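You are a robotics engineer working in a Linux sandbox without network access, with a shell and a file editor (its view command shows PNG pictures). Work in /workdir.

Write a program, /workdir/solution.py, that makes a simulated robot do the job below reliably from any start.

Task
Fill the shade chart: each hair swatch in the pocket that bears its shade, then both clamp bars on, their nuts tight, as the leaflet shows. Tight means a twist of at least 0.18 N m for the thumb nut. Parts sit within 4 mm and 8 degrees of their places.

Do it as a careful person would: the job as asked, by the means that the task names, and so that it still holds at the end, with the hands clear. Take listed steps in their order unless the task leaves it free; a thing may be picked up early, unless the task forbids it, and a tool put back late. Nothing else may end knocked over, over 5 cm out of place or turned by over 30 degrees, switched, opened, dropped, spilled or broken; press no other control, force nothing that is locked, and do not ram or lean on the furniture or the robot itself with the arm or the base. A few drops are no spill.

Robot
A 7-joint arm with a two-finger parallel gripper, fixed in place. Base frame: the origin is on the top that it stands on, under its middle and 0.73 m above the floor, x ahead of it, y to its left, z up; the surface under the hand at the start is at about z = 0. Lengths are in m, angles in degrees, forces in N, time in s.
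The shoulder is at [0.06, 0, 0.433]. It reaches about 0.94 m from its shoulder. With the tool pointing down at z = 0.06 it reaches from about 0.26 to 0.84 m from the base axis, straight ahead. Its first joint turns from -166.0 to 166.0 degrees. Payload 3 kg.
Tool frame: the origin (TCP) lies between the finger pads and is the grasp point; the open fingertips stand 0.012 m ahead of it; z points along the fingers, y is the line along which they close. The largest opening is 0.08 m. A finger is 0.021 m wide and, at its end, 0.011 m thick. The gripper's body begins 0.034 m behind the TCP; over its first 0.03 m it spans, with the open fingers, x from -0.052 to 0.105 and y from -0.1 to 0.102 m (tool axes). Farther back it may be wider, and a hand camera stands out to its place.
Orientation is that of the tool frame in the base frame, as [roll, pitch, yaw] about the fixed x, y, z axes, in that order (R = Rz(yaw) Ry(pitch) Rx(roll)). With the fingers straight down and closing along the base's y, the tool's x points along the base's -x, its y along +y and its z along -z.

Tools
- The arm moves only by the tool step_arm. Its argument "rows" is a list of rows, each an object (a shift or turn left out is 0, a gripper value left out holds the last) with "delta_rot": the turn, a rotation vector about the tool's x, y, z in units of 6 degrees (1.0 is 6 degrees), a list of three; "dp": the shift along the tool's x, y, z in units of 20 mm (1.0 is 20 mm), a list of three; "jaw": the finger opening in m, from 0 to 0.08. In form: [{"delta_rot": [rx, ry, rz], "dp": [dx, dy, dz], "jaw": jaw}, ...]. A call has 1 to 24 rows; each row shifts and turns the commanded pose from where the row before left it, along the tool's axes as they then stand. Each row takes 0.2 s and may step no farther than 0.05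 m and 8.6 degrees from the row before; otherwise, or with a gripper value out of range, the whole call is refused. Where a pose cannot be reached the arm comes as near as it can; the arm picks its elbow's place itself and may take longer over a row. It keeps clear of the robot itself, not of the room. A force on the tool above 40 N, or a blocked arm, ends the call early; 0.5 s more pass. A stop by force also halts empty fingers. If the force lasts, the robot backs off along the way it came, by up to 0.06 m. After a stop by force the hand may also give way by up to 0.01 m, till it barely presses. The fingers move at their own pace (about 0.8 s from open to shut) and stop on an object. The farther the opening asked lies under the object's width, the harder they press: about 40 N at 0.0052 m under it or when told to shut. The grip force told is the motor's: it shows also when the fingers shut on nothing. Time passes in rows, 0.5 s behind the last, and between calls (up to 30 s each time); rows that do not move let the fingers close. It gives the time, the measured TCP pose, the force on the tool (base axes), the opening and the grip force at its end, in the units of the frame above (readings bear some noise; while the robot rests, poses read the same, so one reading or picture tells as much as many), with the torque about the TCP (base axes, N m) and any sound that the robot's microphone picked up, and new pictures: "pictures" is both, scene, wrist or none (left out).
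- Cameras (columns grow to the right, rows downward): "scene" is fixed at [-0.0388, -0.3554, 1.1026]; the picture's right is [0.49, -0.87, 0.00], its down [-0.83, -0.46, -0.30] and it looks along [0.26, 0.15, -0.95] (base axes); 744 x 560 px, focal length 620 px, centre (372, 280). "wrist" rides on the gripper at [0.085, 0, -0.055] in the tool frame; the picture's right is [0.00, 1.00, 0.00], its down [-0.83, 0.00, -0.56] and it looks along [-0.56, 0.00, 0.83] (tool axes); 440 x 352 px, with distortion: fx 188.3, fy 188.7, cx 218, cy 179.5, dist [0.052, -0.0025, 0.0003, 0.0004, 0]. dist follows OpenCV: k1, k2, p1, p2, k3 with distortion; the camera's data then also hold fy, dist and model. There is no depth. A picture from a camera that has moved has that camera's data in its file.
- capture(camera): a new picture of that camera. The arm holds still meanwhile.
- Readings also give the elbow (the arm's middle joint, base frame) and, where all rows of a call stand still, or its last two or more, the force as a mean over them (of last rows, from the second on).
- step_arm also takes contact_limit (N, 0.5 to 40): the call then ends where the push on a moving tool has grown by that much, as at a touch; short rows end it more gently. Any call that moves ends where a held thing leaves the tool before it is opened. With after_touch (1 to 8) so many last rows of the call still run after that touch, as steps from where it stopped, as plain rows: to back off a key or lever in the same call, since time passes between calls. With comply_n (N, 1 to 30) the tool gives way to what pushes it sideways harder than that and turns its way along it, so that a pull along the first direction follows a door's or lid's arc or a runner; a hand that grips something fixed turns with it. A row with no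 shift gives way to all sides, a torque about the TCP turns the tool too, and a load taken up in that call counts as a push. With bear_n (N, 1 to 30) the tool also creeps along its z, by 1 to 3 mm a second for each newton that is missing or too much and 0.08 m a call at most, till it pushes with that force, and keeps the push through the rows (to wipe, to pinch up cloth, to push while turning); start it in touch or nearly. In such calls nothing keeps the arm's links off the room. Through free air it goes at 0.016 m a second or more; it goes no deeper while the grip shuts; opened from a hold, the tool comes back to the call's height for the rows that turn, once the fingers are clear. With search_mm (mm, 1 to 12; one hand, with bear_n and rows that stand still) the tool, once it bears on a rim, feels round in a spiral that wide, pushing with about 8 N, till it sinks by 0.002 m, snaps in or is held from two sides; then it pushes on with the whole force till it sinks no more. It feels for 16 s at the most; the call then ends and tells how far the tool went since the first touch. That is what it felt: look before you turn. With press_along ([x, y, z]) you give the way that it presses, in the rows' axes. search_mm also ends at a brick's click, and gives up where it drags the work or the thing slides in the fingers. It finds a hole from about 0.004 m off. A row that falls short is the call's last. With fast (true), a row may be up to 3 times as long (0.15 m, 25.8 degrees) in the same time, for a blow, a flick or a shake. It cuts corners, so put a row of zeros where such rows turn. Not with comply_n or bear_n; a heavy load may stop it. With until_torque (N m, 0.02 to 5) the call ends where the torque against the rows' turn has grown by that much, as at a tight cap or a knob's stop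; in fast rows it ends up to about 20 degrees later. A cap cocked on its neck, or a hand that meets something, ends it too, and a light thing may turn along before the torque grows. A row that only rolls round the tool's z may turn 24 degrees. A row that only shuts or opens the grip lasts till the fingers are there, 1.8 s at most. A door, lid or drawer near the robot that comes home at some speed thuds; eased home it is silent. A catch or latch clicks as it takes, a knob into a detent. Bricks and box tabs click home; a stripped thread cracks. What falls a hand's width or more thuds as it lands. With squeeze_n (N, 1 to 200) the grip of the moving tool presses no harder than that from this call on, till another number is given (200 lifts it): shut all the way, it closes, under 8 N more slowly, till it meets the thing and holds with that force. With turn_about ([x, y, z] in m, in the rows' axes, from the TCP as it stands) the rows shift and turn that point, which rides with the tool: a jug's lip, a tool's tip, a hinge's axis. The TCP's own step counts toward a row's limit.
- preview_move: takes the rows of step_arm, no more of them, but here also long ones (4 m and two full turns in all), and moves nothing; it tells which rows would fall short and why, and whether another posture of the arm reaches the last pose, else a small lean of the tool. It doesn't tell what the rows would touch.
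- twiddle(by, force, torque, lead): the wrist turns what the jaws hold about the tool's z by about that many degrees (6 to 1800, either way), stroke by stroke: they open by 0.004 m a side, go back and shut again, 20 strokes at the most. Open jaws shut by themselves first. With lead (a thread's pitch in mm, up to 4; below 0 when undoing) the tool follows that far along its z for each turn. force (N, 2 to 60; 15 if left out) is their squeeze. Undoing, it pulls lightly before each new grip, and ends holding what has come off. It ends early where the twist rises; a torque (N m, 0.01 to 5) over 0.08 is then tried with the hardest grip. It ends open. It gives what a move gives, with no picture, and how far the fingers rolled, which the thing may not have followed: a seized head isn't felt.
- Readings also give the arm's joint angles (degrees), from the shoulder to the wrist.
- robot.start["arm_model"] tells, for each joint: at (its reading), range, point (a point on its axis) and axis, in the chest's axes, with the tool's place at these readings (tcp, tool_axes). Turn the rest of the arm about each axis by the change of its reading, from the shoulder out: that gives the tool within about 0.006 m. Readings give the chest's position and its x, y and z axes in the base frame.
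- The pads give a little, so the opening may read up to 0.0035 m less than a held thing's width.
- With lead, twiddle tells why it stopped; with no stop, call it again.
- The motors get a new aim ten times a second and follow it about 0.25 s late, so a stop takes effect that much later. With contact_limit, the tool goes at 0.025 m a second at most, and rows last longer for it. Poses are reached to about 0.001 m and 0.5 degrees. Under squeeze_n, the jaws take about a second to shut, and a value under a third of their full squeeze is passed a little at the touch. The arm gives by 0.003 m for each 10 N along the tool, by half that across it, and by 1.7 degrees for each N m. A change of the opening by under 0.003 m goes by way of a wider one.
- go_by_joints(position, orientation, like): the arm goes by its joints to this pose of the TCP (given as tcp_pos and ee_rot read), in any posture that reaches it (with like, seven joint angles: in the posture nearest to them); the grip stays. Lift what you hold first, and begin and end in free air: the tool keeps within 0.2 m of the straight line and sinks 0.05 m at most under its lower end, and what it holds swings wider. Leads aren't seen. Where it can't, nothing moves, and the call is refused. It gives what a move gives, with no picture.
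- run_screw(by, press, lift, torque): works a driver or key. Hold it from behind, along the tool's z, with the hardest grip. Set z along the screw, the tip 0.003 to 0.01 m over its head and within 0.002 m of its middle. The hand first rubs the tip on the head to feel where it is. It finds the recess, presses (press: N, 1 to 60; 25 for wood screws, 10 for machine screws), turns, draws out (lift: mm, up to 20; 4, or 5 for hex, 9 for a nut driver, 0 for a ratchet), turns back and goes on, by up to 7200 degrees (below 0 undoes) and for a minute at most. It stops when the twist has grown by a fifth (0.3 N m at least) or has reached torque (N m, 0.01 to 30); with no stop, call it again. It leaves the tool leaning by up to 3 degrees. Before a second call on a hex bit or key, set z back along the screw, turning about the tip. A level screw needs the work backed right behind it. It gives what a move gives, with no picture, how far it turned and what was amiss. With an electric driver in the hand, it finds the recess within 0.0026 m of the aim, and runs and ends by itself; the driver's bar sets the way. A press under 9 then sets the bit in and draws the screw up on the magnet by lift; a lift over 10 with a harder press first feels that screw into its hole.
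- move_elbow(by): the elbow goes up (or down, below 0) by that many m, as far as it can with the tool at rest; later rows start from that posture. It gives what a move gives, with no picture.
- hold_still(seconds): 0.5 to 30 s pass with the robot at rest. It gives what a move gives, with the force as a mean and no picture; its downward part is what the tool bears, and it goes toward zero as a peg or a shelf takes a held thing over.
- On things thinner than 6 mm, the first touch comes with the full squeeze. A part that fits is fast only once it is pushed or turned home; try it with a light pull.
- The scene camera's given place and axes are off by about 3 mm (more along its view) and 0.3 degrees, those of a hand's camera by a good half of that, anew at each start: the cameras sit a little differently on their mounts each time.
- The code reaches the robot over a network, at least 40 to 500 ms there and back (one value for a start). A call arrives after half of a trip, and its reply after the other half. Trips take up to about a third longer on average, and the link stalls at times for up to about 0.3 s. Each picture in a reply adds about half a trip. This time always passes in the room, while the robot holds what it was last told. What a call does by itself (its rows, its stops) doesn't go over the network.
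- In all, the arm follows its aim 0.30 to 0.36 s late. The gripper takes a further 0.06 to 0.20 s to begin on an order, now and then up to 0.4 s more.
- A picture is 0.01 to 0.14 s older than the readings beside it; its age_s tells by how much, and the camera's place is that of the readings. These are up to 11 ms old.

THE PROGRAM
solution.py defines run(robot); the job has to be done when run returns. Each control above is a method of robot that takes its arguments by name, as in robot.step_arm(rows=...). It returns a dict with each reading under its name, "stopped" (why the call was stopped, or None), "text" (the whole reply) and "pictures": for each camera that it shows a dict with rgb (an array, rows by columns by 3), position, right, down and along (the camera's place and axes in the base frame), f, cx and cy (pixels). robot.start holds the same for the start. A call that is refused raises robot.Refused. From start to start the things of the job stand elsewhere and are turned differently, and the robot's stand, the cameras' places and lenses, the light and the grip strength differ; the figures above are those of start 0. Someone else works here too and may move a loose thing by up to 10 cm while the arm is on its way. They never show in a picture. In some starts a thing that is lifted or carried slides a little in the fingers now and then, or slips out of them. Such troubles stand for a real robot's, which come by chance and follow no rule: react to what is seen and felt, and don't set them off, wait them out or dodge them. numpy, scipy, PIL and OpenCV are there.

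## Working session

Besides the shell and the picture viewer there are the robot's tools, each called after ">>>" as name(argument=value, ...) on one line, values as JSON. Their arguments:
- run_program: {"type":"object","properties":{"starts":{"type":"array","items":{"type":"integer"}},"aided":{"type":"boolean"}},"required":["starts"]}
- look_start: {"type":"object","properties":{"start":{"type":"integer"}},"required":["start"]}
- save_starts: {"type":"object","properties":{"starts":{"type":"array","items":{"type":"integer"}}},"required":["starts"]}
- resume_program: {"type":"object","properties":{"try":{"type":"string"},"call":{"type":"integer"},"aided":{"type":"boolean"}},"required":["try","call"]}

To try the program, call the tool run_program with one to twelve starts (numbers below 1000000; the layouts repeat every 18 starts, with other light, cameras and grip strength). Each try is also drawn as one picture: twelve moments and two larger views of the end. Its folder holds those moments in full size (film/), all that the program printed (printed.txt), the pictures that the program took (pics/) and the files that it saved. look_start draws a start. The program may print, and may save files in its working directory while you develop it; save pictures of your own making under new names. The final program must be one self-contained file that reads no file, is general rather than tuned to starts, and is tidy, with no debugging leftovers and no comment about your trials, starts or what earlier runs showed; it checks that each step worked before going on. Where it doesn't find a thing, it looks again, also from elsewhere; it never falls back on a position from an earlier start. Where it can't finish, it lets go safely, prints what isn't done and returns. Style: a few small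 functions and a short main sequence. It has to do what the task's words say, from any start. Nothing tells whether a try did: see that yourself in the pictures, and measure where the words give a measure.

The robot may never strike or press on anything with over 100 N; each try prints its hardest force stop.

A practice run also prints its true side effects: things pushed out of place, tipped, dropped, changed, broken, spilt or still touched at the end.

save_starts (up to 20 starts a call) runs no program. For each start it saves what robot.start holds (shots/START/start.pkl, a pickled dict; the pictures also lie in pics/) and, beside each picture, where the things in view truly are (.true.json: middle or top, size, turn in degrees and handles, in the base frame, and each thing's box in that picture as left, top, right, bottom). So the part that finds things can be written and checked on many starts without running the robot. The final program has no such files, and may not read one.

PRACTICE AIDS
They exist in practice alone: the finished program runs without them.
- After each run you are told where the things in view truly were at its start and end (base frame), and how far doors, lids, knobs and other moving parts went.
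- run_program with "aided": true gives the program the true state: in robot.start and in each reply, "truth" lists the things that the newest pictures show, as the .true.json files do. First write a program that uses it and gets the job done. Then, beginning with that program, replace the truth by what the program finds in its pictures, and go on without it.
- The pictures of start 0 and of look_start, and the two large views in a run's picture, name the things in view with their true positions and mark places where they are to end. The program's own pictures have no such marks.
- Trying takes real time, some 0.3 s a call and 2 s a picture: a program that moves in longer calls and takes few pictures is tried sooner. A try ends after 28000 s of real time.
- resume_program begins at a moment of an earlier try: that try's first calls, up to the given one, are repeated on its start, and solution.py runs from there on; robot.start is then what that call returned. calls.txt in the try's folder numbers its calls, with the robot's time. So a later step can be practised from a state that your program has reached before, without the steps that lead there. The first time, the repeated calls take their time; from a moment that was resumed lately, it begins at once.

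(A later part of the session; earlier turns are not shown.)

```bash
cd /workdir/dev; cat src/b_vision.py
```

```text
# ---------------------------------------------------------------- pictures

WHITE, PINK = np.float32([-0.15, -0.08]), np.float32([-0.8, -0.43])


def tool_pose(reply):
    pose = level(*reply['tcp_pos'])
    pose[:3, :3] = Rotation.from_euler('xyz', reply['ee_rot'], degrees=True).as_matrix()
    return pose


def camera_mount(reply):
    """The hand camera's stated pose in the tool frame."""
    lens = reply['pictures']['wrist']
    pose = level(*lens['position'])
    pose[:3, :3] = Rotation.from_matrix(np.column_stack([lens['right'], lens['down'], lens['along']])).as_matrix()
    return between(tool_pose(reply), pose)


def ramp(values, low, high):
    return np.clip((values - low) / (high - low), 0, 1)


class View:
    """A picture of the hand camera. Colours are (log brightness, log green/red, log green/blue)."""

    def __init__(self, reply, mount):
        self.lens = lens = reply['pictures']['wrist']
        self.tool, self.mount = tool_pose(reply), mount
        self.eye = (self.tool @ mount)[:3, 3]
        self.rgb = lens['rgb'].astype(np.float32)
        log = np.log(cv2.GaussianBlur(self.rgb, (0, 0), 0.6) + 4)
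        self.colour = np.dstack([log.mean(2), log[..., 1] - log[..., 0], log[..., 1] - log[..., 2]])
        self.free = 1 - self.cover(self.tool @ fingers(reply['finger_gap']), 3)
        self.free[-20:] = 0

    def pixels(self, points):
        """Columns and rows of points of the room; those behind the camera land far outside."""
        x, y, z = np.moveaxis(placed(np.linalg.inv(self.tool @ self.mount), points), -1, 0)
        z = np.maximum(z, 0.4 * np.hypot(x, y) + 1e-6)
        x, y = x / z, y / z
        k1, k2, p1, p2, k3 = self.lens['dist']
        r = x * x + y * y
        radial = 1 + r * (k1 + r * (k2 + r * k3))
        x, y = (x * radial + 2 * p1 * x * y + p2 * (r + 2 * x * x),
                y * radial + 2 * p2 * x * y + p1 * (r + 2 * y * y))
        return np.stack([self.lens['cx'] + self.lens['f'] * x, self.lens['cy'] + self.lens['fy'] * y], -1)

    def sample(self, image, points):
        """The image's values at a table (rows, columns, 3) of points; 0 outside the picture."""
        return cv2.remap(image, self.pixels(points).astype(np.float32), None, cv2.INTER_LINEAR)

    def cover(self, solids, margin=0):
        """The mask of the pixels that these boxes cover, grown by a margin in pixels."""
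        mask = np.zeros(self.rgb.shape[:2], np.uint8)
        cube = lattice(*[np.linspace(-1, 1, 11) / MM] * 3)
        for box in solids:
            pixels = self.pixels(placed(box, cube))
            pixels = pixels[np.linalg.norm(pixels - (self.lens['cx'], self.lens['cy']), axis=1) < 2.5 * self.lens['f']]
            if len(pixels):
                cv2.fillConvexPoly(mask, cv2.convexHull(pixels.round().astype(np.int32)), 1)
        return cv2.dilate(mask, np.ones((2 * margin + 1,) * 2, np.uint8)).astype(np.float32)

    def against(self, tint):
        """The colours relative to those of the surface of this tint around each pixel."""
        tinted = self.colour - np.float32([0, *tint])
        tinted[(self.rgb.max(2) > 245) & (self.rgb.min(2) > 150), 1:] = WHITE
        weight = (np.linalg.norm(tinted[..., 1:], axis=2) < 0.05) * self.free

        def spread(image):
            return cv2.GaussianBlur(image, (0, 0), 9) + 0.02 * cv2.blur(image, (121, 121)) + 1e-4 * image.mean()
        tinted[..., 0] -= spread(weight * tinted[..., 0]) / (spread(weight) + 1e-12)
        return tinted


def ground(frame, xs, ys, z):
    """A table of points on a level plane; xs and ys are in m."""
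    return placed(frame, np.dstack([*np.meshgrid(xs, ys, indexing='ij'), np.full((len(xs), len(ys)), z)]))


def mosaic(views, images, points):
    """The images laid onto the points, each trusted most right below its camera, and where any shows."""
    total, weights = 0, 1e-12
    for view, image in zip(views, images):
        ray = points - view.eye
        weight = (view.sample(view.free, points) > 0.99) * (ray[..., 2] ** 2 / (ray ** 2).sum(2)) ** 4
        total, weights = total + weight.T * view.sample(image, points).T, weights + weight
    return (total / weights.T).T.astype(np.float32), weights > 1e-4


def table_tint(views):
    """The commonest tint around the robot."""
    points = ground(level(), np.arange(0, 0.6, 0.005), np.arange(-0.5, 0.5, 0.005), 0)
    image, seen = mosaic(views, [view.colour for view in views], points)
    tints = image[seen][:, 1:]
    tint = np.median(tints, 0)
    for width in (0.1, 0.05, 0.03):
        tint = np.median(tints[np.linalg.norm(tints - tint, axis=1) < width], 0)
    return tint


def tint_gap(colour, tint):
    return np.linalg.norm(colour[..., 1:] - np.float32(tint), axis=-1)


def colour_gap(first, second):
    """Brightness counts for less than tint, since shadows change it."""
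    return np.linalg.norm((first - np.float32(second)) * (0.3, 1, 1))


def off_table(colour):
    return ramp(tint_gap(colour, 0), 0.05, 0.13)


def whiteness(colour):
    return ramp(colour[..., 0], 0.05, 0.35) * ramp(tint_gap(colour, WHITE), 0.2, 0.1) * off_table(colour)


def pinkness(colour):
    return ramp(tint_gap(colour, PINK), 0.6, 0.25)


def greyness(colour):
    return ramp(colour[..., 0], 0.35, 0) * ramp(tint_gap(colour, WHITE), 0.25, 0.12) * off_table(colour)


def match_level(views, images, template, size, z, headings, centre, reach, cell):
    """Yields (score, pose) of the best place for each heading of a template(x, y) on a plane."""
    xs, ys = (np.arange(-s, s + cell / 2, cell) for s in size)
    pattern = template(*np.meshgrid(xs / MM, ys / MM, indexing='ij')).astype(np.float32)
    span = np.arange(-reach - max(size), reach + max(size), cell)
    image, _ = mosaic(views, images, ground(level(*centre), span, span, z))
    for heading in headings:
        turn = cv2.getRotationMatrix2D((-span[0] / cell,) * 2, -heading, 1)
        scores = cv2.matchTemplate(cv2.warpAffine(image, turn, image.shape), pattern, cv2.TM_CCORR)
        i, j = np.unravel_index(scores.argmax(), scores.shape)
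        pose = level(*centre, 0, heading) @ level(span[i] + size[0], span[j] + size[1])
        yield scores[i, j] / pattern[pattern > 0].sum(), pose


# ---------------------------------------------------------------- fitting models to edges

def find_edges(view, image, points, tangents, brighter, span, least):
    """Looks across each model edge for the steepest rise of the image toward its brighter side.

    Gives the points whose edge was found, the pixels found and the edges' normals in the picture.
    """
    pixel = view.pixels(points)
    along, across = (view.pixels(points + 1e-4 * way) - pixel for way in (tangents, brighter))
    normal = along[:, ::-1] * (1, -1) / (np.linalg.norm(along, axis=1, keepdims=True) + 1e-12)
    scale = (normal * across).sum(1, keepdims=True) / 1e-4
    normal *= np.sign(scale)
    steps = np.arange(-16, 16.1, 0.25)
    line = pixel[:, None] + steps[:, None] * normal[:, None]
    where = [line[..., 1], line[..., 0]]
    rise = gaussian_filter1d(map_coordinates(image, where, order=1, mode='nearest'), 2.5, order=1) * 4
    rise[np.abs(steps) > np.maximum(1.5, span * np.abs(scale))] = 0
    rise[map_coordinates(view.free, where, order=1) < 0.99] = 0
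    best = rise.argmax(1).clip(1, len(steps) - 2)
    left, peak, right = (rise[np.arange(len(best)), best + k] for k in (-1, 0, 1))
    found = (peak > least) & (left > 0) & (right > 0)
    offset = steps[best] + 0.125 * (left - right) / np.minimum(left - 2 * peak + right, -1e-9)
    return found, (pixel + offset[:, None] * normal)[found], normal[found]


def chart_edges():
    """Points on the outlines of the board and of its colour patches, with the way to the white side."""
    x0, x1, y0, y1, _, z = BOARD
    edges = [(lattice([x0], np.linspace(y0 + 4, y1 - 4, 20), [z]), (1, 0, 0)),
             (lattice([x1], np.linspace(y0 + 4, y1 - 4, 20), [z]), (-1, 0, 0))]
    edges += [(lattice([-110, -100, -90, -80, 15, 25, 75, 85, 95, 105], [y], [z]), (0, -np.sign(y), 0))
              for y in (y0, y1)]
    for x, y in POCKETS:
        edges.append((lattice([x + 23.6], y + np.linspace(-11, 11, 5), [z]), (1, 0, 0)))
        edges += [(lattice([x + 18, x + 21], [y + 15 * side], [z]), (0, side, 0)) for side in (-1, 1)]
    return (np.concatenate([points for points, _ in edges]),
            np.concatenate([np.tile(way, (len(points), 1)) for points, way in edges]))


def fit_chart(views, chart, spans, stiffness):
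    """Refines the chart's pose and the camera's seat on its mount; gives both and the share of edges that fit."""
    points, white = chart_edges()
    mount = views[0].mount

    def poses(x):
        return chart @ level(x[0] * MM, x[1] * MM, 0, x[2]), mount @ twist(x[3:6] * MM, x[6:])

    def misfit(x):
        pose, seat = poses(x)
        errors = []
        for view, (found, pixel, normal) in zip(views, seen):
            view.mount = seat
            errors.append(((view.pixels(placed(pose, points[found])) - pixel) * normal).sum(1))
        return np.concatenate(errors + [stiffness * x[3:6] / 2, stiffness * x[6:] / 0.2])

    x = np.zeros(9)
    for span in spans:
        pose = poses(x)[0]
        way = white @ pose[:3, :3].T
        seen = [find_edges(view, view.rgb.min(2), placed(pose, points), np.cross(way, (0, 0, 1)), way, span, 6)
                for view in views]
        x = least_squares(misfit, x, loss='cauchy', f_scale=0.3).x
    errors = np.abs(misfit(x)[:-6])
    return *poses(x), (errors < 0.5).sum() / max(len(errors), 100)


def find_chart(views, tint):
    """The rough pose of the white board with its two dark rows, and how well it matches."""
    def template(x, y):
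        board = (x > BOARD[0]) & (x < BOARD[1]) & (y > BOARD[2]) & (y < BOARD[3])
        dark = np.any([(np.abs(x - px - 8) < 16) & (np.abs(y - py) < 15) for px, py in POCKETS], axis=0)
        return np.where(board, np.where(dark, -1., 1.), -2.)
    images = [whiteness(view.against(tint)) for view in views]
    return max(match_level(views, images, template, (0.148, 0.184), 0.01, range(-90, 91, 2), (0.3, 0), 0.3, 0.004),
               key=lambda match: match[0])


def pocket_shades(views, chart):
    """The shade of the loop that goes with the patch at each pocket; hair looks darker and duller than its print."""
    shades = []
    for x, y in POCKETS:
        patch = placed(chart, lattice([x + 18.6, x + 20.1], np.linspace(y - 9, y + 9, 5), [10]))[None]
        board = placed(chart, lattice([x + 42, x - 25], np.linspace(y - 9, y + 9, 5), [10]))[None]
        readings = [np.median(view.sample(view.colour, patch)[0], 0) - np.median(view.sample(view.colour, board)[0], 0)
                    for view in views if min(view.sample(view.free, p).min() for p in (patch, board)) > 0.99]
        shades.append(np.median(readings, 0))
    return np.array(shades) * (0.8, 1, 1) + (-0.5, -0.12, -0.07)


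def find_leaflet(views, tint, chart):
    """The pose of the leaflet, from the line on which its front stands behind the chart."""
    def template(x, y):
        return np.where((x > 0) & (np.abs(y) < 210), 1., -1.)
    images = [off_table(view.against(tint)) for view in views]
    headings, behind = heading_of(chart) + np.arange(-30, 31, 2), (chart @ level(0.2))[:2, 3]
    _, foot = max(match_level(views, images, template, (0.016, 0.232), 0, headings, behind, 0.1, 0.004),
                  key=lambda match: match[0])
    return foot


# ---------------------------------------------------------------- finding the loose parts

def mirrored(half, z):
    return np.array([(x, side * y, z) for x, y in half for side in (-1, 1)]) * MM


def ring(radius, z, count=12):
    angles = np.arange(count) * 2 * np.pi / count
    return np.column_stack([radius * np.cos(angles), radius * np.sin(angles), np.full(count, z)]) * MM


LOOP = mirrored([(-20, 4), (-26, 5.5), (-32, 7), (-38, 8.3), (-44, 9), (-50, 8.3), (-55, 6), (-58, 2)], 9)
BY_LOOP = mirrored([(-17, 11), (-25, 14), (-33, 16.5), (-42, 18), (-51, 17.5), (-59, 14.5), (-65, 9), (-68, 3),
                    (-44, 0)], 8)
EDGEWISE = mirrored([(x, 2.5) for x in range(-16, -60, -6)], 20)
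BY_EDGEWISE = mirrored([*((x, 12) for x in range(-17, -66, -8)), (-69, 3)], 13)
TAG = lattice([-5.5, 0, 5.5], [-7.5, -4, 0, 4, 7.5], [18])
BY_TAG = np.concatenate([lattice([9], [-7, 0, 7], [18]), lattice([-4, 4], [-12, 12], [17])])
NUT = np.concatenate([ring(5, 18), ring(10, 18), ring(11, 9)])
BY_NUT = ring(15.5, 16, 24)
TIPPED = lattice([-7, 0, 7], [-11, -5, 5, 11], [14])
BY_TIPPED = mirrored([(-12, 2), (-12, 6), (-5, 16), (5, 16), (12, 6), (12, 2)], 24)


def spread_out(places, points):
    """The points of a model at each of several places (x, y, heading)."""
    cos, sin = np.cos(np.radians(places[:, 2:])), np.sin(np.radians(places[:, 2:]))
    return np.dstack([places[:, :1] + cos * points[:, 0] - sin * points[:, 1],
                      places[:, 1:2] + sin * points[:, 0] + cos * points[:, 1], 0 * cos + points[:, 2]])


def climb(score, places, steps):
    """Moves the best of the places (x, y, heading) uphill on a score, in ever finer steps; gives its score and pose."""
    moves = np.array(list(itertools.product((0, -1, 1, -2, 2), repeat=3))) * steps
    for scale in (1, 1, 0.5, 0.25, 0.1):
        places = places[score(places).argmax()] + scale * moves
    scores = score(places)
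    x, y, heading = places[scores.argmax()]
    return scores.max(), level(x, y, 0, heading)


def spots(view, image, z, size):
    """The places on a level plane where the image has a bright spot of about this size."""
    span = np.arange(-1.5, 1.5, 0.006) * view.eye[2]
    points = ground(level(*view.eye[:2]), span, span, z)
    plan, blur = view.sample(image, points), size / 3 / (span[1] - span[0])
    plan = cv2.GaussianBlur(plan, (0, 0), blur) - cv2.GaussianBlur(plan, (0, 0), 3 * blur)
    return points[(plan == maximum_filter(plan, 9)) & (plan > 0.26)][:, :2]


def steepness(view, pose):
    """1 for a thing right below the camera, less for one that is seen at a slant."""
    ray = view.eye - pose[:3, 3]
    return ray[2] / np.linalg.norm(ray)


def face_of(view, pose, margin=0):
    """The picture of a tag's top in steps of 0.25 mm, with a margin in mm."""
    xs, ys = (np.arange(-half - margin, half + margin + 0.1, 0.25) * MM for half in (5.5, 7.5))
    return view.sample(view.colour, ground(pose, xs, ys, 0.018))[..., 0].copy()


def likeness(view, face, pose, play):
    """How well a tag's print shows within this many mm of the pose, from -1 to 1."""
    return cv2.matchTemplate(face_of(view, pose, play), face, cv2.TM_CCOEFF_NORMED).max()


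def ink(view, pose):
    """How much darker than its surroundings the print on a tag's top is."""
    face = face_of(view, pose, -1)
    return np.percentile(cv2.morphologyEx(face, cv2.MORPH_BLACKHAT, np.ones((19, 19))), 90)


def loop_colours(view, colour, pose, loop):
    """A loop's colour against the table, and against the white of its tag."""
    hair = view.sample(colour, placed(pose, loop[:, None] + lattice([-2, 0, 2], [-1, 0, 1], [0]))).reshape(-1, 3)
    white = np.percentile(view.sample(colour, placed(pose, TAG)[None])[..., 0], 80)
    middling = np.median(hair, 0)
    return middling, np.array([np.percentile(hair[:, 0], 25) - white, *middling[1:]])


def find_swatches(view, colour, hair, white):
    """Swatches: a loop where the hair image is high, lying flat or edgewise at a tag where the white image is."""
    def score(hair, shape, places):
        loop, by_loop, tag, by_tag = (view.sample(image, spread_out(places, points)).mean(1) for image, points in
                                      zip((hair, hair, white, white), (*shape, TAG, BY_TAG)))
        return np.maximum(loop - 0.7 * by_loop, 0) * np.sqrt(np.maximum(tag - 0.4 * by_tag, 0))

    headings, steps, strength = np.arange(0, 360, 6), (0.0015, 0.0015, 2.5), tint_gap(colour, 0)
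    ways = np.column_stack([np.cos(np.radians(headings)), np.sin(np.radians(headings))])
    tags, loops = spots(view, white, 0.016, 0.016)[:, None], spots(view, hair, 0.009, 0.03)[:, None]
    for spot in (*tags + 0 * ways, *loops + 0.042 * ways):
        places = np.column_stack([spot, headings])
        for loop, by_loop, quarters in ((LOOP, BY_LOOP, 2), (EDGEWISE, BY_EDGEWISE, 1)):
            scores = score(hair, (loop, by_loop), places)
            if scores.max() < 0.15:
                continue
            vivid = np.percentile(view.sample(strength, spread_out(places[[scores.argmax()]], loop)), 80)
            without_glow = hair * (strength > 0.4 * vivid - 0.05)
            best, pose = climb(partial(score, without_glow, (loop, by_loop)), places, steps)
            printed = ink(view, pose) > 0.1
            shown = view.sample(view.free, placed(pose, [*BY_TAG, *BY_LOOP])[None]).mean() > 0.85
            if shown and (best > 0.45 if loop is LOOP else best > 0.6 and not printed):
                yield Part('swatch', pose, best * steepness(view, pose), *loop_colours(view, colour, pose, loop),
                           quarters=0 if printed else quarters)


def find_nuts(view, grey):
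    """Nuts: round patches of the grey image, with a hole if they are upside down, or square ones if they are tipped."""
    def score(inside, outline, places):
        around = spread_out(places, outline)
        around[..., 2] *= ((around[..., :2] - places[:, None, :2]) * (view.eye[:2] - places[:, None, :2])).sum(2) < 0
        return view.sample(grey, spread_out(places, inside)).mean(1) - view.sample(grey, around).mean(1)

    for x, y in spots(view, grey, 0.012, 0.024):
        places = np.array([(x, y, heading) for heading in range(0, 180, 10)])
        standing, pose = climb(partial(score, NUT, BY_NUT), places[:1], (0.0015, 0.0015, 0))
        tipped, tipped_pose = climb(partial(score, TIPPED, BY_TIPPED), places, (0.0015, 0.0015, 4))
        hole, rim = (view.sample(view.colour, placed(pose, ring(radius, 18))[None])[..., 0].mean()
                     for radius in (1.5, 6))
        if standing > 0.6 and view.sample(view.free, placed(pose, BY_NUT)[None]).min() > 0.99:
            pose, quarters = (tipped_pose, 1) if tipped > standing else (pose, 2 * (rim - hole > 0.25))
            yield Part('nut', pose, max(tipped, standing) * steepness(view, pose), quarters=quarters)


def find_bars(views, images, centre, reach):
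    """The long pink strips within reach of a centre, the best first."""
    def template(x, y):
        return np.where((np.abs(x) < 153) & (np.abs(y) < 8), 1., np.where(np.abs(x) < 153, -0.3, -2.))
    matches = match_level(views, images, template, (0.162, 0.018), 0.01, np.arange(-90, 90, 1.5), centre, reach, 0.003)
    score, pose = max(matches, key=lambda match: match[0])
    if score < 0.5:
        return []
    bar = Part('bar', pose, score)
    rest = [image * (1 - view.cover(bar.boxes(), 3)) for view, image in zip(views, images)]
    return [bar] + find_bars(views, rest, centre, reach)


def distinct(parts):
    """The first of each group of sightings that lie on one another; nuts give way, as a dark loop can pass for one."""
    kept = []
    for part in sorted(parts, key=lambda part: part.kind == 'nut'):
        rivals = (other for other in kept if (other.kind == 'bar') == (part.kind == 'bar'))
        if all(clearance(part.boxes(), other.boxes()) > -0.007 for other in rivals):
            kept.append(part)
    return kept


def slide(view, kind, pose, reach):
    """How far along its x a part lies from the pose, by the tag's or nut's far edge or the bar's hole; else None."""
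    if kind == 'swatch':
        image, inside, outside = -view.colour[..., 1], *(lattice([x], np.linspace(-6, 6, 25), [18]) for x in (6.5, 8.1))
    elif kind == 'nut':
        image, inside, outside = -view.colour[..., 0], *(np.roll(ring(r, 18, 72), 6, 0)[:13] for r in (11.1, 12.5))
    else:
        image, inside, outside = -view.colour[..., 0], *(ring(radius, 12, 24) for radius in (2.4, 4.3))
    shifts = np.arange(-reach, reach, 0.0001)
    places = np.column_stack([pose[:2, 3] + shifts[:, None] * pose[:2, 0], np.full(len(shifts), heading_of(pose))])
    inside, outside = (spread_out(places, points + (0, 0, pose[2, 3])) for points in (inside, outside))
    step = gaussian_filter1d((view.sample(image, inside) - view.sample(image, outside)).mean(1), 3)
    step *= view.sample(view.free, outside).mean(1) > 0.5
    return shifts[step.argmax()] if step.max() > 0.04 and 0 < step.argmax() < len(shifts) - 1 else None


def bar_sits(view, tint, pose):
    """Whether a bar shows at this pose, with both of its ends in their places."""
    pink = pinkness(view.against(tint))
    shares = [[view.sample(pink, placed(pose, lattice([end * x], [-5, 0, 5], [12]))[None]).mean() for x in (150, 156.5)]
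              for end in (-1, 1)]
    note('ends', np.round(shares, 2).tolist())  #DBG
    return all(inside - outside > 0.4 for inside, outside in shares)


def refit_bar(view, tint, bar):
    """The bar as a close view shows it, by its sides and its middle hole; None if these don't show."""
    colour, along = view.against(tint), np.linspace(-80, 80, 21)
    pink = pinkness(colour) * view.free

    def sides(places):
        return (view.sample(pink, spread_out(places, lattice(along, [-6.5, 6.5], [12]))).mean(1)
                - view.sample(pink, spread_out(places, lattice(along, [-10, 10], [11]))).mean(1))
    score, pose = climb(sides, np.array([[*bar.pose[:2, 3], heading_of(bar.pose)]]), (0.002, 0.002, 1))
    shift = slide(view, 'bar', pose, 0.025) if score > 0.35 else None
    return None if shift is None else Part('bar', pose @ level(shift), score)


# ---------------------------------------------------------------- finding a part that has fallen anyhow

def ball(radius):
    points = lattice(*[(-1, 0, 1)] * 3)
    points = points[points.any(1)]
    return radius * MM * points / np.linalg.norm(points, axis=1, keepdims=True)


MIDDLE = {'swatch': np.array([-0.04, 0, 0.009]), 'bar': np.array([0, 0, 0.006]), 'nut': np.array([0, 0, 0.009])}
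CORE = {'swatch': np.concatenate([LOOP, lattice([-11, -15], [0], [9])]),
        'bar': lattice(np.linspace(-148, 148, 16), [-3, 3], [3, 9]),
        'nut': ball(8) + MIDDLE['nut']}
SHELL = {'swatch': np.concatenate([BY_LOOP, LOOP[::2] + (0, 0, 0.012), LOOP[1::2] - (0, 0, 0.012),
                                   lattice([0, 3], [0], [9])]),
         'bar': np.concatenate([lattice(np.linspace(-148, 148, 6), [-10, 10], [-4, 16]),
                                lattice([-160, 160], [-3, 3], [3, 9])]),
         'nut': ball(18) + MIDDLE['nut']}
BALLS = {'swatch': (np.concatenate([LOOP, lattice([0], [0], [9])]), np.r_[np.full(len(LOOP), 0.005), 0.009]),
         'bar': (lattice(np.linspace(-148, 148, 38), [0], [6]), 0.006),
         'nut': (ring(5, 9, 6), 0.009)}


def resemblance(colour, part):
    """How much each pixel has the colour of this part, from 0 to 1."""
    if part.kind != 'swatch':
        return pinkness(colour) if part.kind == 'bar' else greyness(colour + np.float32([0.3, 0, 0]))
    gap = colour - part.colour
    if part.colour[0] < -0.5:
        gap[..., 0] = np.maximum(gap[..., 0], 0)
    gap = np.linalg.norm(gap * (0.25, 1, 1), axis=-1)
    return ramp(gap / (0.12 + 0.25 * tint_gap(part.colour, WHITE)), 1.2, 0.6).astype(np.float32)


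def looks_like(other, part):
    return resemblance({'bar': np.r_[0, PINK], 'nut': np.r_[-0.8, WHITE]}.get(other.kind, other.colour), part) > 0


class Volume:
    """A grid over an area of the table that tells how well the views agree that a colour fills each cell."""

    def __init__(self, area, views, images, masks, supports):
        self.cell = max(np.ptp(area.points, axis=0).max() / 260, 0.002)
        self.corner = np.array([*area.min_bound, 0.001])
        xs, ys, zs = (np.arange(low, high, self.cell) for low, high in zip(self.corner, (*area.max_bound, 0.07)))
        self.relief = np.zeros((len(xs), len(ys)), np.float32)
        for points in sorted(map(corners, supports), key=lambda points: points[:, 2].max()):
            outline = cv2.convexHull(self.cells(points)[1::-1].T.round().astype(np.int32))
            cv2.fillConvexPoly(self.relief, outline, points[:, 2].max())
        self.values = np.dstack([self.layer(ground(level(), xs, ys, z), views, images, masks) for z in zs])
        self.values *= zs > self.relief[..., None]
        self.values *= area.find_simplex(ground(level(), xs, ys, 0)[..., None, :2]) >= 0

    @staticmethod
    def layer(points, views, images, masks):
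        """The nearer views count for more, and it takes more than one far view to be sure."""
        total, weights = 0, 3
        for view, image, mask in zip(views, images, masks):
            weight = view.sample(mask, points) / ((points - view.eye) ** 2).sum(2)
            total, weights = total + weight * view.sample(image, points), weights + weight
        return (total / weights) ** 2

    def cells(self, points):
        return np.moveaxis((points - self.corner) / self.cell, -1, 0)

    def peaks(self):
        blurred = gaussian_filter(self.values, 0.007 / self.cell)
        peaks = np.argwhere(blurred == maximum_filter(blurred, 9))
        return self.corner + self.cell * peaks[np.argsort(-blurred[tuple(peaks.T)])[:4]]

    def score(self, kind, places):
        """How well a part fills the colour and rests on what is below, at places (middle, roll, pitch, heading)."""
        turns = Rotation.from_euler('xyz', places[:, 3:], degrees=True).as_matrix().swapaxes(1, 2)
        core, shell, balls = ((points - MIDDLE[kind]) @ turns + places[:, None, :3]
                              for points in (CORE[kind], SHELL[kind], BALLS[kind][0]))
        inside, outside = (map_coordinates(self.values, self.cells(points), order=1).mean(1)
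                           for points in (core, shell))
        gap = (balls[..., 2] - BALLS[kind][1] - map_coordinates(self.relief, self.cells(balls)[:2], order=0)).min(1)
        return inside - 0.7 * outside - 15 * np.maximum(np.abs(gap + 0.001) - 0.003, 0) - (np.abs(places[:, 4]) > 45)

    def fit(self, kind, peak):
        """The best score and place for a part near a peak, by random steps that get ever finer."""
        chance, places = np.random.default_rng(0), np.array([[*peak, 0, 0, heading] for heading in range(0, 360, 10)])
        spread = np.r_[np.full(3, 0.03 if kind == 'bar' else 0.008), 40, 12, 20]
        for scale in 0.8 ** np.arange(22):
            tries = places[chance.integers(len(places), size=1000)] + scale * spread * chance.normal(size=(1000, 6))
            places = np.concatenate([places, tries])
            places = places[np.argsort(-self.score(kind, places))[:30]]
        return self.score(kind, places)[0], places[0]


def find_stray(views, tint, like, supports, hidden, area):
    """The best match over an area for a part like this one, at any height and slant; hidden boxes don't count."""
    volume = Volume(area, views, [resemblance(view.against(tint), like) for view in views],
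                    [view.free * (1 - view.cover(hidden, 1)) for view in views], supports)
    score, place = max((volume.fit(like.kind, peak) for peak in volume.peaks()), key=lambda fit: fit[0])
    middle = level(*place[:3], place[5]) @ twist(turn=(0, place[4] * (like.kind != 'nut'), 0))
    return Part(like.kind, middle @ level(*-MIDDLE[like.kind]), score, like.colour, like.shade)


def loop_shows(views, tint, seat):
    """Whether a swatch's loop shows at its seat rather than the bare board."""
    seen = np.median(mosaic(views, [view.against(tint) for view in views], placed(seat.pose, LOOP)[None])[0][0], 0)
    return colour_gap(seen, seat.colour) < colour_gap(seen, (0.5, *WHITE))
```

```bash
cd /workdir/dev; cat src/c_motion.py
```

```text
# ---------------------------------------------------------------- moving

PLENTY = 0.006
TRAVEL = np.array([0.006, 1, 1, 0.004, 0.004])


class Setback(Exception):
    """A step did not come off; the text says what was seen or felt."""


def polar(pose):
    """A hand pose as a station round the shoulder: (azimuth, radius, height, roll, lean)."""
    x, y = pose[:2, 3] - SHOULDER[:2]
    azimuth, heading = np.degrees(np.arctan2(y, x)), heading_of(pose)
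    forward, _, up = level(heading=-heading)[:3, :3] @ pose[:3, 2]
    return np.array([azimuth, np.hypot(x, y), pose[2, 3], MID_ROLL + wrapped(heading - azimuth - MID_ROLL),
                     np.degrees(np.arctan2(-forward, -up))])


def from_polar(azimuth, radius, z, roll, lean):
    x, y = SHOULDER[:2] + radius * np.array([np.cos(np.radians(azimuth)), np.sin(np.radians(azimuth))])
    return hand_pose(x, y, z, azimuth + roll, lean)


def travel(start, goal):
    """About how far the hand's outer parts move between two stations."""
    return np.linalg.norm((goal - start) * TRAVEL)


def sweep(start, goal):
    """The poses of a move between two stations, easing in and out."""
    azimuth, radius, z, roll, lean = goal - start
    rows = max(np.linalg.norm([np.radians(azimuth) * max(start[1], goal[1]), radius, z]) / 0.04,
               np.hypot(azimuth + roll, lean) / 8)
    pace = np.r_[0.5, np.ones(max(0, int(np.ceil(rows - 1.1)))), 0.5, 0.1]
    return [from_polar(*start + share * (goal - start)) for share in np.cumsum(pace) / pace.sum()]


def line(start, goal, stride):
    """The poses of a straight move."""
    step = between(start, goal)
    count = int(max(np.linalg.norm(step[:3, 3]) / stride, np.linalg.norm(turn_of(step)) / 8) + 0.999)
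    return [start @ twist(step[:3, 3] * k / count, turn_of(step) * k / count) for k in range(1, count + 1)]


def advance(start, goal, free):
    """The last free station on the direct way from one station to another."""
    for station in np.linspace(start, goal, int(travel(start, goal) / 0.012) + 2)[1:]:
        if not free(station):
            return start
        start = station
    return goal


def straightened(way, free):
    """The way without the corners that it can do without."""
    if len(way) < 3:
        return way
    last = next(k for k in range(len(way) - 1, 0, -1) if k == 1 or advance(way[0], way[k], free) is way[k])
    return [way[0], *straightened(way[last:], free)]


def plain_ways(start, goal, free):
    """Yields the direct way between two stations and those by one corner, as far as they are free."""
    middle = (start + goal) / 2
    stops = ([np.r_[middle[0], radius, z, middle[3:]]] for z in (middle[2], 0.16, 0.24) for radius in (0.4, 0.32))
    for stop in ([], *stops):
        way = [start, *stop, goal]
        if all(advance(first, second, free) is second for first, second in zip(way, way[1:])):
            yield way


def detours(start, goal, free):
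    """Yields free ways between two stations: two trees grow from the ends toward random stations until they meet."""
    chance, trees = np.random.default_rng(0), ([[start]], [[goal]])
    low = np.min([start, goal, (180, 0.25, 0.06, 180, 0)], axis=0) - (20, 0, 0, 40, 0)
    high = np.max([start, goal, (-180, 0.45, 0.25, -180, 35)], axis=0) + (20, 0, 0, 40, 0)
    for turn in range(600):
        target = start + chance.random() * (goal - start)
        target = (target + chance.normal(size=5) * min(0.04 + 0.004 * turn, 0.15) / TRAVEL).clip(low, high)
        for tree in trees[::(-1) ** turn]:
            way = min(tree, key=lambda way: travel(way[-1], target))
            end = advance(way[-1], target, free)
            tree.append([*way, end])
            met, target = end is target, end
        if met:
            way, trees = straightened(trees[0][-1] + trees[1][-1][-2::-1], free), ([[start]], [[goal]])
            yield way


def roomiest(options, slack):
    """The first option with plenty of slack, else the one with the most; None if there is no room at all."""
    best, most = None, 0
    for option in options:
        found = slack(option)
        if found > most:
            best, most = option, found
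        if most >= PLENTY:
            break
    return best


class Arm:
    """Keeps track of the commanded pose, so that moves can be given as poses in the base frame."""

    def __init__(self, robot):
        self.robot = robot
        self.take(robot.start)

    def call(self, control, **arguments):
        try:
            return getattr(self.robot, control)(**arguments)
        except self.robot.Refused as refusal:
            raise Setback(f'the robot refused a move: {refusal}') from refusal

    def take(self, reply, aim=None):
        self.reply, self.pose, self.gap = reply, tool_pose(reply), reply['finger_gap']
        self.aim = self.pose if aim is None else aim

    def rows(self, poses):
        """The rows through the poses, in steps that the robot takes without rounding, and where they end."""
        aim, rows = self.aim, []
        for pose in poses:
            step = between(aim, pose)
            shift, turn = step[:3, 3].round(4), turn_of(step).round(2)
            aim = aim @ twist(shift, turn)
            rows.append({'dp': (shift / 0.02).tolist(), 'delta_rot': (turn / 6).tolist()})
        return rows, aim

    def follow(self, poses, jaw=None, picture=False, **options):
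        """Runs through the poses; tells whether the hand got to the last one."""
        for first in range(0, len(poses), 24):
            rows, aim = self.rows(poses[first:first + 24])
            if jaw is not None and first == 0:
                rows[0]['jaw'] = float(jaw)
            if picture and first + 24 >= len(poses):
                options['pictures'] = 'wrist'
            reply = self.call('step_arm', rows=rows, **options)
            error = between(aim, tool_pose(reply))
            arrived = not (reply['stopped'] or any('out of reach' in key for key in reply)
                           or np.linalg.norm(error[:3, 3]) > 0.012 or np.linalg.norm(turn_of(error)) > 4)
            self.take(reply, aim if arrived else None)
            if not arrived:
                return False
        return True

    def retrace(self, poses):
        """Goes back to the first of the poses from where between them the hand has stopped."""
        last = np.argmin([travel(polar(pose), polar(self.pose)) for pose in poses])
        self.follow([*line(self.aim, poses[last], 0.02), *poses[:last][::-1]])
        self.raise_elbow()

    def preview(self, poses):
        """What the robot says of a run through the poses."""
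        rows, _ = self.rows(poses[::-(len(poses) // 23 + 1)][::-1])
        return self.call('preview_move', rows=rows)['text']

    def pose_at(self, joints):
        """The hand pose at these joint angles."""
        model, pose = self.robot.start['arm_model'], level(*self.robot.start['chest position'])
        for angle, at, point, axis in zip(joints, model['at'], np.array(model['point']), np.array(model['axis'])):
            pose = pose @ twist(point, axis * (angle - at)) @ twist(-point)
        return pose @ np.vstack([np.column_stack([*model['tool_axes'], model['tcp']]), (0, 0, 0, 1)])

    def take_posture(self, joints):
        pose = self.pose_at(joints)
        angles = Rotation.from_matrix(pose[:3, :3]).as_euler('xyz', degrees=True).tolist()
        self.take(self.call('go_by_joints', position=pose[:3, 3].tolist(), orientation=angles, like=list(joints)))

    def raise_elbow(self):
        """Sets the elbow upright again if it has strayed to one side."""
        x, y, _ = placed(self.pose, (0, 0, -0.207)) - SHOULDER
        u, v, _ = self.reply['elbow'] - SHOULDER
        if abs(x * v - y * u) > 0.05 * np.hypot(x, y):
            self.take(self.call('move_elbow', by=0.15), self.aim)

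    def grip(self, opening, picture=False, **options):
        self.follow([self.aim] * 2, opening, picture, **options)

    def trim(self, goal):
        """Shifts the hand till it reads the goal's place; the small error of its turn stays."""
        for gain in (1, 0.5):
            error = goal[:3, 3] - self.pose[:3, 3]
            if np.linalg.norm(error) < 0.0004:
                break
            self.follow([level(*gain * error) @ self.aim] * 2)
        self.aim = level(*goal[:3, 3] - self.aim[:3, 3]) @ self.aim

    def lower(self, z, force, stride=0.002):
        """Goes straight down to a height, or till it meets this force."""
        self.follow(line(self.aim, raised(self.aim, z - self.aim[2, 3]), stride), contact_limit=force)

    def feel_in(self, width, force):
        """Feels round on a rim, in a spiral this wide in mm, till the held part sinks in."""
        down = (-self.aim[2, :3]).tolist()
        self.take(self.call('step_arm', rows=[{}] * 4, bear_n=force, search_mm=width, press_along=down))
```

```bash
cd /workdir/dev; cat src/d_bench.py
```

```text
# ---------------------------------------------------------------- the bench

OPEN_AIR, BEHIND_LEAFLET = 0.07, 0.36
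OVER_CHART = ((0.06, 0, 0.17, 0, 20), (0, 0.08, 0.1, 90, 15), (0.05, 0.07, 0.085, 0, 15),
              (-0.02, 0, 0.09, 0, 15), (0.05, -0.07, 0.085, 0, 15), (0, -0.08, 0.1, -90, 15))
EASY_BENDS = ((-8, 0, 152, 0, 36), (-22, 0, 156, 0, 46), (-25, 0, 145, 0, 60))
ARCS = ((0.42, 80), (0.35, 100), (0.5, 100))


def mismatch(part, seat):
    """How badly a part suits a seat: a swatch by its shade, the others by how far off they lie."""
    return colour_gap(part.shade, seat.shade) if seat.kind == 'swatch' else apart(part.pose, seat.pose)


def around(solids, margin):
    """The area that boxes span on the table, with a margin in mm."""
    points = np.concatenate([corners(box) for box in solids])[:, None] + ring(margin, 0, 8)
    return Delaunay(points.reshape(-1, 3)[:, :2])


class Bench:
    """The arm, and what is known of the things around it."""

    def __init__(self, robot):
        self.arm = Arm(robot)
        self.mount = camera_mount(robot.start)
        self.tint = self.table = self.chart = self.held = None
        self.board = self.leaflet = NOTHING
        self.loose, self.empty, self.filled, self.shunned = [], [], [], []

    def low_things(self, but=None):
        return np.concatenate([self.board, solids(part for part in self.loose + self.filled if part is not but)])

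    def load(self):
        return NOTHING if self.held is None else self.held.boxes()

    def room(self, pose, opening, load, passing):
        """The room to spare round the hand; in passing, the fingers and their load must keep off the low things too."""
        whole = pose @ np.concatenate([HAND, fingers(opening), load])
        low = np.concatenate([self.low_things(), CLUTTER if passing else TABLE])
        return min(PLENTY, clearance(whole, STAND) - 0.009, clearance(whole, self.leaflet) - 0.015,
                   clearance(forearm(pose), self.leaflet), clearance(whole if passing else pose @ HAND, low) - 0.002)

    def slack(self, pose, opening, load=NOTHING, passing=False):
        """What there is to spare at a hand pose, in room and in the joints' range; below 0 the hand cannot be there."""
        x, y, z = placed(np.linalg.inv(pose), SHOULDER)
        wrist = np.hypot(np.hypot(x, y) - 0.088, z + 0.207) - 0.216
        return min(wrist, (ROLL_RANGE - abs(polar(pose)[3] - MID_ROLL)) * MM, self.room(pose, opening, load, passing))

    def way_up(self, pose, opening, load=NOTHING):
        """The best pose straight above a low one for moving off, at most in the open air, and its slack."""
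        lowest = min(corners(box)[:, 2].min() for box in pose @ np.concatenate([fingers(opening), load]))
        least = min(self.slack(pose, opening, load), 0) - 0.001
        above = (raised(pose, rise) for rise in np.arange(0, max(OPEN_AIR - lowest, 0) + 0.004, 0.005))
        tops = itertools.takewhile(lambda top: self.slack(top, opening, load) > least, above)
        return max(((top, self.slack(top, opening, load, True)) for top in tops),
                   key=lambda found: (found[1], found[0][2, 3]))

    def access(self, pose, opening, load=NOTHING):
        """The slack for coming to a low pose and leaving it; it counts for less where the hand has failed before."""
        here = self.slack(pose, opening, load)
        failures = sum(travel(polar(pose), station) < 0.04 for station in self.shunned)
        return here if here < 0 else min(here, self.way_up(pose, opening, load)[1]) * 0.1 ** failures

    def shun(self, pose, reason):
        """Marks a hand pose at which a step has failed, and gives the setback."""
        self.shunned.append(polar(pose))
        return Setback(reason)

    def plan(self, goal, opening):
        """The poses up from where the hand is, and those from there across and down to the goal; or None."""
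        arm, load = self.arm, self.load()
        tops = self.way_up(arm.aim, arm.gap, load), self.way_up(goal, opening, load)
        ends = [polar(top) for top, _ in tops]

        def free(station):
            need = min(PLENTY, *(slack + 0.1 * travel(end, station) for end, (_, slack) in zip(ends, tops)))
            return self.slack(from_polar(*station), opening, load, True) > need - 0.001
        up, down = line(arm.aim, from_polar(*ends[0]), 0.02), [*line(from_polar(*ends[1]), goal, 0.02), goal]
        ways = itertools.chain(plain_ways(*ends, free), detours(*ends, free)) if tops[1][1] > -0.002 else []
        for way in itertools.islice(ways, 8):
            across = [pose for leg in zip(way, way[1:]) for pose in sweep(*leg)]
            verdict = arm.preview([*up, *across, *down, raised(goal, -0.02)])
            if 'every row is in reach' in verdict:
                note('go', len(up), len(across), len(way), polar(goal).round(3))  #DBG
                return up, across + down
            if 'no clear posture' in verdict:
                raise self.shun(goal, 'the arm cannot reach there')
        return None

    def unwind(self):
        """Takes the arm by its joints to an easy posture, out of one in which its wrist is wound up."""
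        arm, load = self.arm, self.load()
        arm.follow(line(arm.aim, self.way_up(arm.aim, arm.gap, load)[0], 0.02))
        now, need = np.array(arm.reply['joint angles']), self.room(arm.pose, arm.gap, load, True) - 0.002
        postures = ([polar(arm.pose)[0] + turn, *bends, roll]
                    for turn, bends, roll in itertools.product((0, 20, -20, 45, -45), EASY_BENDS, (0, -70, -140, 60)))
        clear = (joints for joints in postures
                 if all(self.room(arm.pose_at(step), arm.gap, load, True) > need
                        for step in np.linspace(now, joints, 50)))
        for joints in itertools.islice(clear, 8):
            with suppress(Setback):
                note('UNWIND', now, joints)  #DBG
                arm.take_posture(joints)
                break
        self.check_hold()

    def go(self, goal, opening=None, picture=False):
        """Takes the hand up, across and down to the goal; it opens on the way across."""
        arm, passing_gap = self.arm, self.arm.gap if opening is None else opening
        legs = self.plan(goal, passing_gap)
        if legs is None:
            self.unwind()
            legs = self.plan(goal, passing_gap)
        if legs is None:
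            raise self.shun(goal, 'there is no room to get there')
        up, on = legs
        if opening is None:
            arrived = arm.follow(up + on, None, picture)
        else:
            arrived = arm.follow(up) and arm.follow(on, opening, picture)
        stopped = arm.reply['stopped']
        if not arrived:
            arm.retrace(on)
        self.check_hold()
        if not arrived:
            raise self.shun(goal, f'the arm did not get there ({stopped or "a joint is at its end"})')

    def check_hold(self):
        if self.held is not None and self.arm.gap < 0.008:
            self.held = None
            raise Setback('it has slipped out of the fingers')

    def view(self):
        return View(self.arm.reply, self.mount)

    def look(self, pose):
        self.go(pose, picture=True)
        view = self.view()
        self.arm.raise_elbow()
        return view

    def look_from(self, poses):
        """The views from those of the poses that the hand can get to."""
        views = []
        for pose in poses:
            if self.slack(pose, self.arm.gap, passing=True) > 0:
                with suppress(Setback):
                    views.append(self.look(pose))
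        if not views:
            raise Setback('the hand gets to no place to look from')
        return views

    def look_around(self, radius, spread):
        """Views of the table from an arc above everything on it."""
        azimuths = np.linspace(-spread, spread, 6) * (1 if polar(self.arm.aim)[0] < 0 else -1)
        return self.look_from(from_polar(azimuth, radius, 0.31, 0, 25) for azimuth in azimuths)

    def look_over_chart(self):
        return self.look_from(self.chart @ hand_pose(*where) for where in OVER_CHART)

    def sightings(self, views, bars=None):
        """The loose parts in the views; the bars are searched for unless they are given."""
        fixed = np.concatenate([self.board, STAND, solids(self.filled)])
        colours = [view.against(self.tint) for view in views]
        masks = [view.free * (1 - view.cover(fixed, 1)) * (1 - view.cover(self.leaflet, 4)) for view in views]
        if bars is None:
            bars = find_bars(views, [pinkness(colour) * mask for colour, mask in zip(colours, masks)], (0.3, 0), 0.4)
        parts = []
        for view, colour, mask in zip(views, colours, masks):
            mask, white = mask * (1 - view.cover(solids(bars))), whiteness(colour)
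            parts += find_swatches(view, colour, off_table(colour) * (1 - white) * mask, white * mask)
            parts += find_nuts(view, greyness(colour) * mask)
        parts = bars + distinct(sorted((part for part in parts if part.score > 0.42), key=lambda part: -part.score))
        return [part for part in parts if clearance(part.boxes(), self.board) > -0.004
                and between(self.chart, part.pose)[0, 3] < BEHIND_LEAFLET]

    def find_fallen(self, seat, views):
        """The seat's part, however it lies: it is searched for everywhere, and then from close by."""
        alike = solids(part for part in self.loose + self.filled if looks_like(part, seat))
        hidden = np.concatenate([self.leaflet, STAND, alike])
        search = partial(find_stray, views, self.tint, seat, self.low_things(), hidden)
        views += self.look_over_chart()
        strays = []
        for _ in range(3):
            stray = search(self.table)
            note('stray', seat.name, stray.score, stray.pose[:3, 3] * 1e3, heading_of(stray.pose), truth_gap(stray))  #DBG
            azimuth, radius = polar(level(*placed(stray.pose, MIDDLE[seat.kind])))[:2]
            toward = level(*SHOULDER[:2], 0, azimuth)
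            with suppress(Setback):
                views += self.look_from(toward @ hand_pose(max(radius + 0.05, 0.31), side, z, 0, 20)
                                        for side, z in ((-0.07, 0.1), (0, 0.1), (0.07, 0.1), (0, 0.2)))
            strays.append(search(around(stray.boxes(), 40)))
            note('stray', seat.name, strays[-1].score, strays[-1].pose[:3, 3] * 1e3, heading_of(strays[-1].pose), truth_gap(strays[-1]))  #DBG
            if strays[-1].score > 0.42:
                break
        best = max(strays, key=lambda stray: stray.score)
        if best.score < 0.3:
            raise Setback('it is nowhere to be seen')
        return best

    def locate_chart(self):
        """Finds the chart and the leaflet, and calibrates the camera on the chart; gives the views taken."""
        views = []
        for arc in ARCS:
            views += self.look_around(*arc)
            self.tint = table_tint(views)
            score, chart = find_chart(views, self.tint)
            if score > 0.3:
                self.chart, self.mount, _ = fit_chart(views, chart, (0.006, 0.004, 0.002), 1)
                self.board, self.leaflet = self.chart @ CHART, find_leaflet(views, self.tint, self.chart) @ LEAFLET
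                close = self.look_over_chart()
                self.chart, self.mount, share = fit_chart(views + close, self.chart, (0.004, 0.003, 0.002, 0.0015), 0.3)
                note('chart', self.chart[:2, 3] * 1e3, heading_of(self.chart), share, len(close))  #DBG
                if share > 0.6:
                    return views, close
        raise Setback('the chart is not to be seen')

    def study(self):
        """Finds the chart, its seats with their shades, and the loose parts."""
        arm = self.arm
        arm.follow([arm.aim, *line(arm.aim, raised(arm.aim, max(0.31 - arm.aim[2, 3], 0)), 0.03)], 0)
        views, close = self.locate_chart()
        self.board = self.chart @ CHART
        self.loose = self.sightings(views)
        self.table = around([self.board[0], *solids(self.loose)], 20)
        self.empty = [Seat('swatch', self.chart @ level(x * MM, y * MM, 0.01), shade=shade, name=f'swatch {k + 1}')
                      for k, ((x, y), shade) in enumerate(zip(POCKETS, pocket_shades(views + close, self.chart)))]
        for seat in self.empty:
            part = self.part_for(seat)
            seat.colour = part.colour if part else seat.shade + (0.65, 0, 0)
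        self.empty += [Seat(kind, self.chart @ level(x * MM, 0, z, 90), name=f'{row} {kind}')
                       for kind, z in (('bar', 0.029), ('nut', 0.041)) for x, row in zip(ROWS, ('far', 'near'))]

    def part_for(self, seat):
        """The loose part that suits a seat best, or None: a swatch must suit no other pocket better, and of the parts
        that are all alike none may be missing."""
        parts, seats = ([thing for thing in things if thing.kind == seat.kind] for things in (self.loose, self.empty))
        if seat.kind == 'swatch':
            parts = [part for part in parts
                     if mismatch(part, seat) < 0.45 and min(seats, key=partial(mismatch, part)) is seat]
        elif len(parts) < len(seats):
            return None
        return min(parts, key=partial(mismatch, seat=seat), default=None)
```

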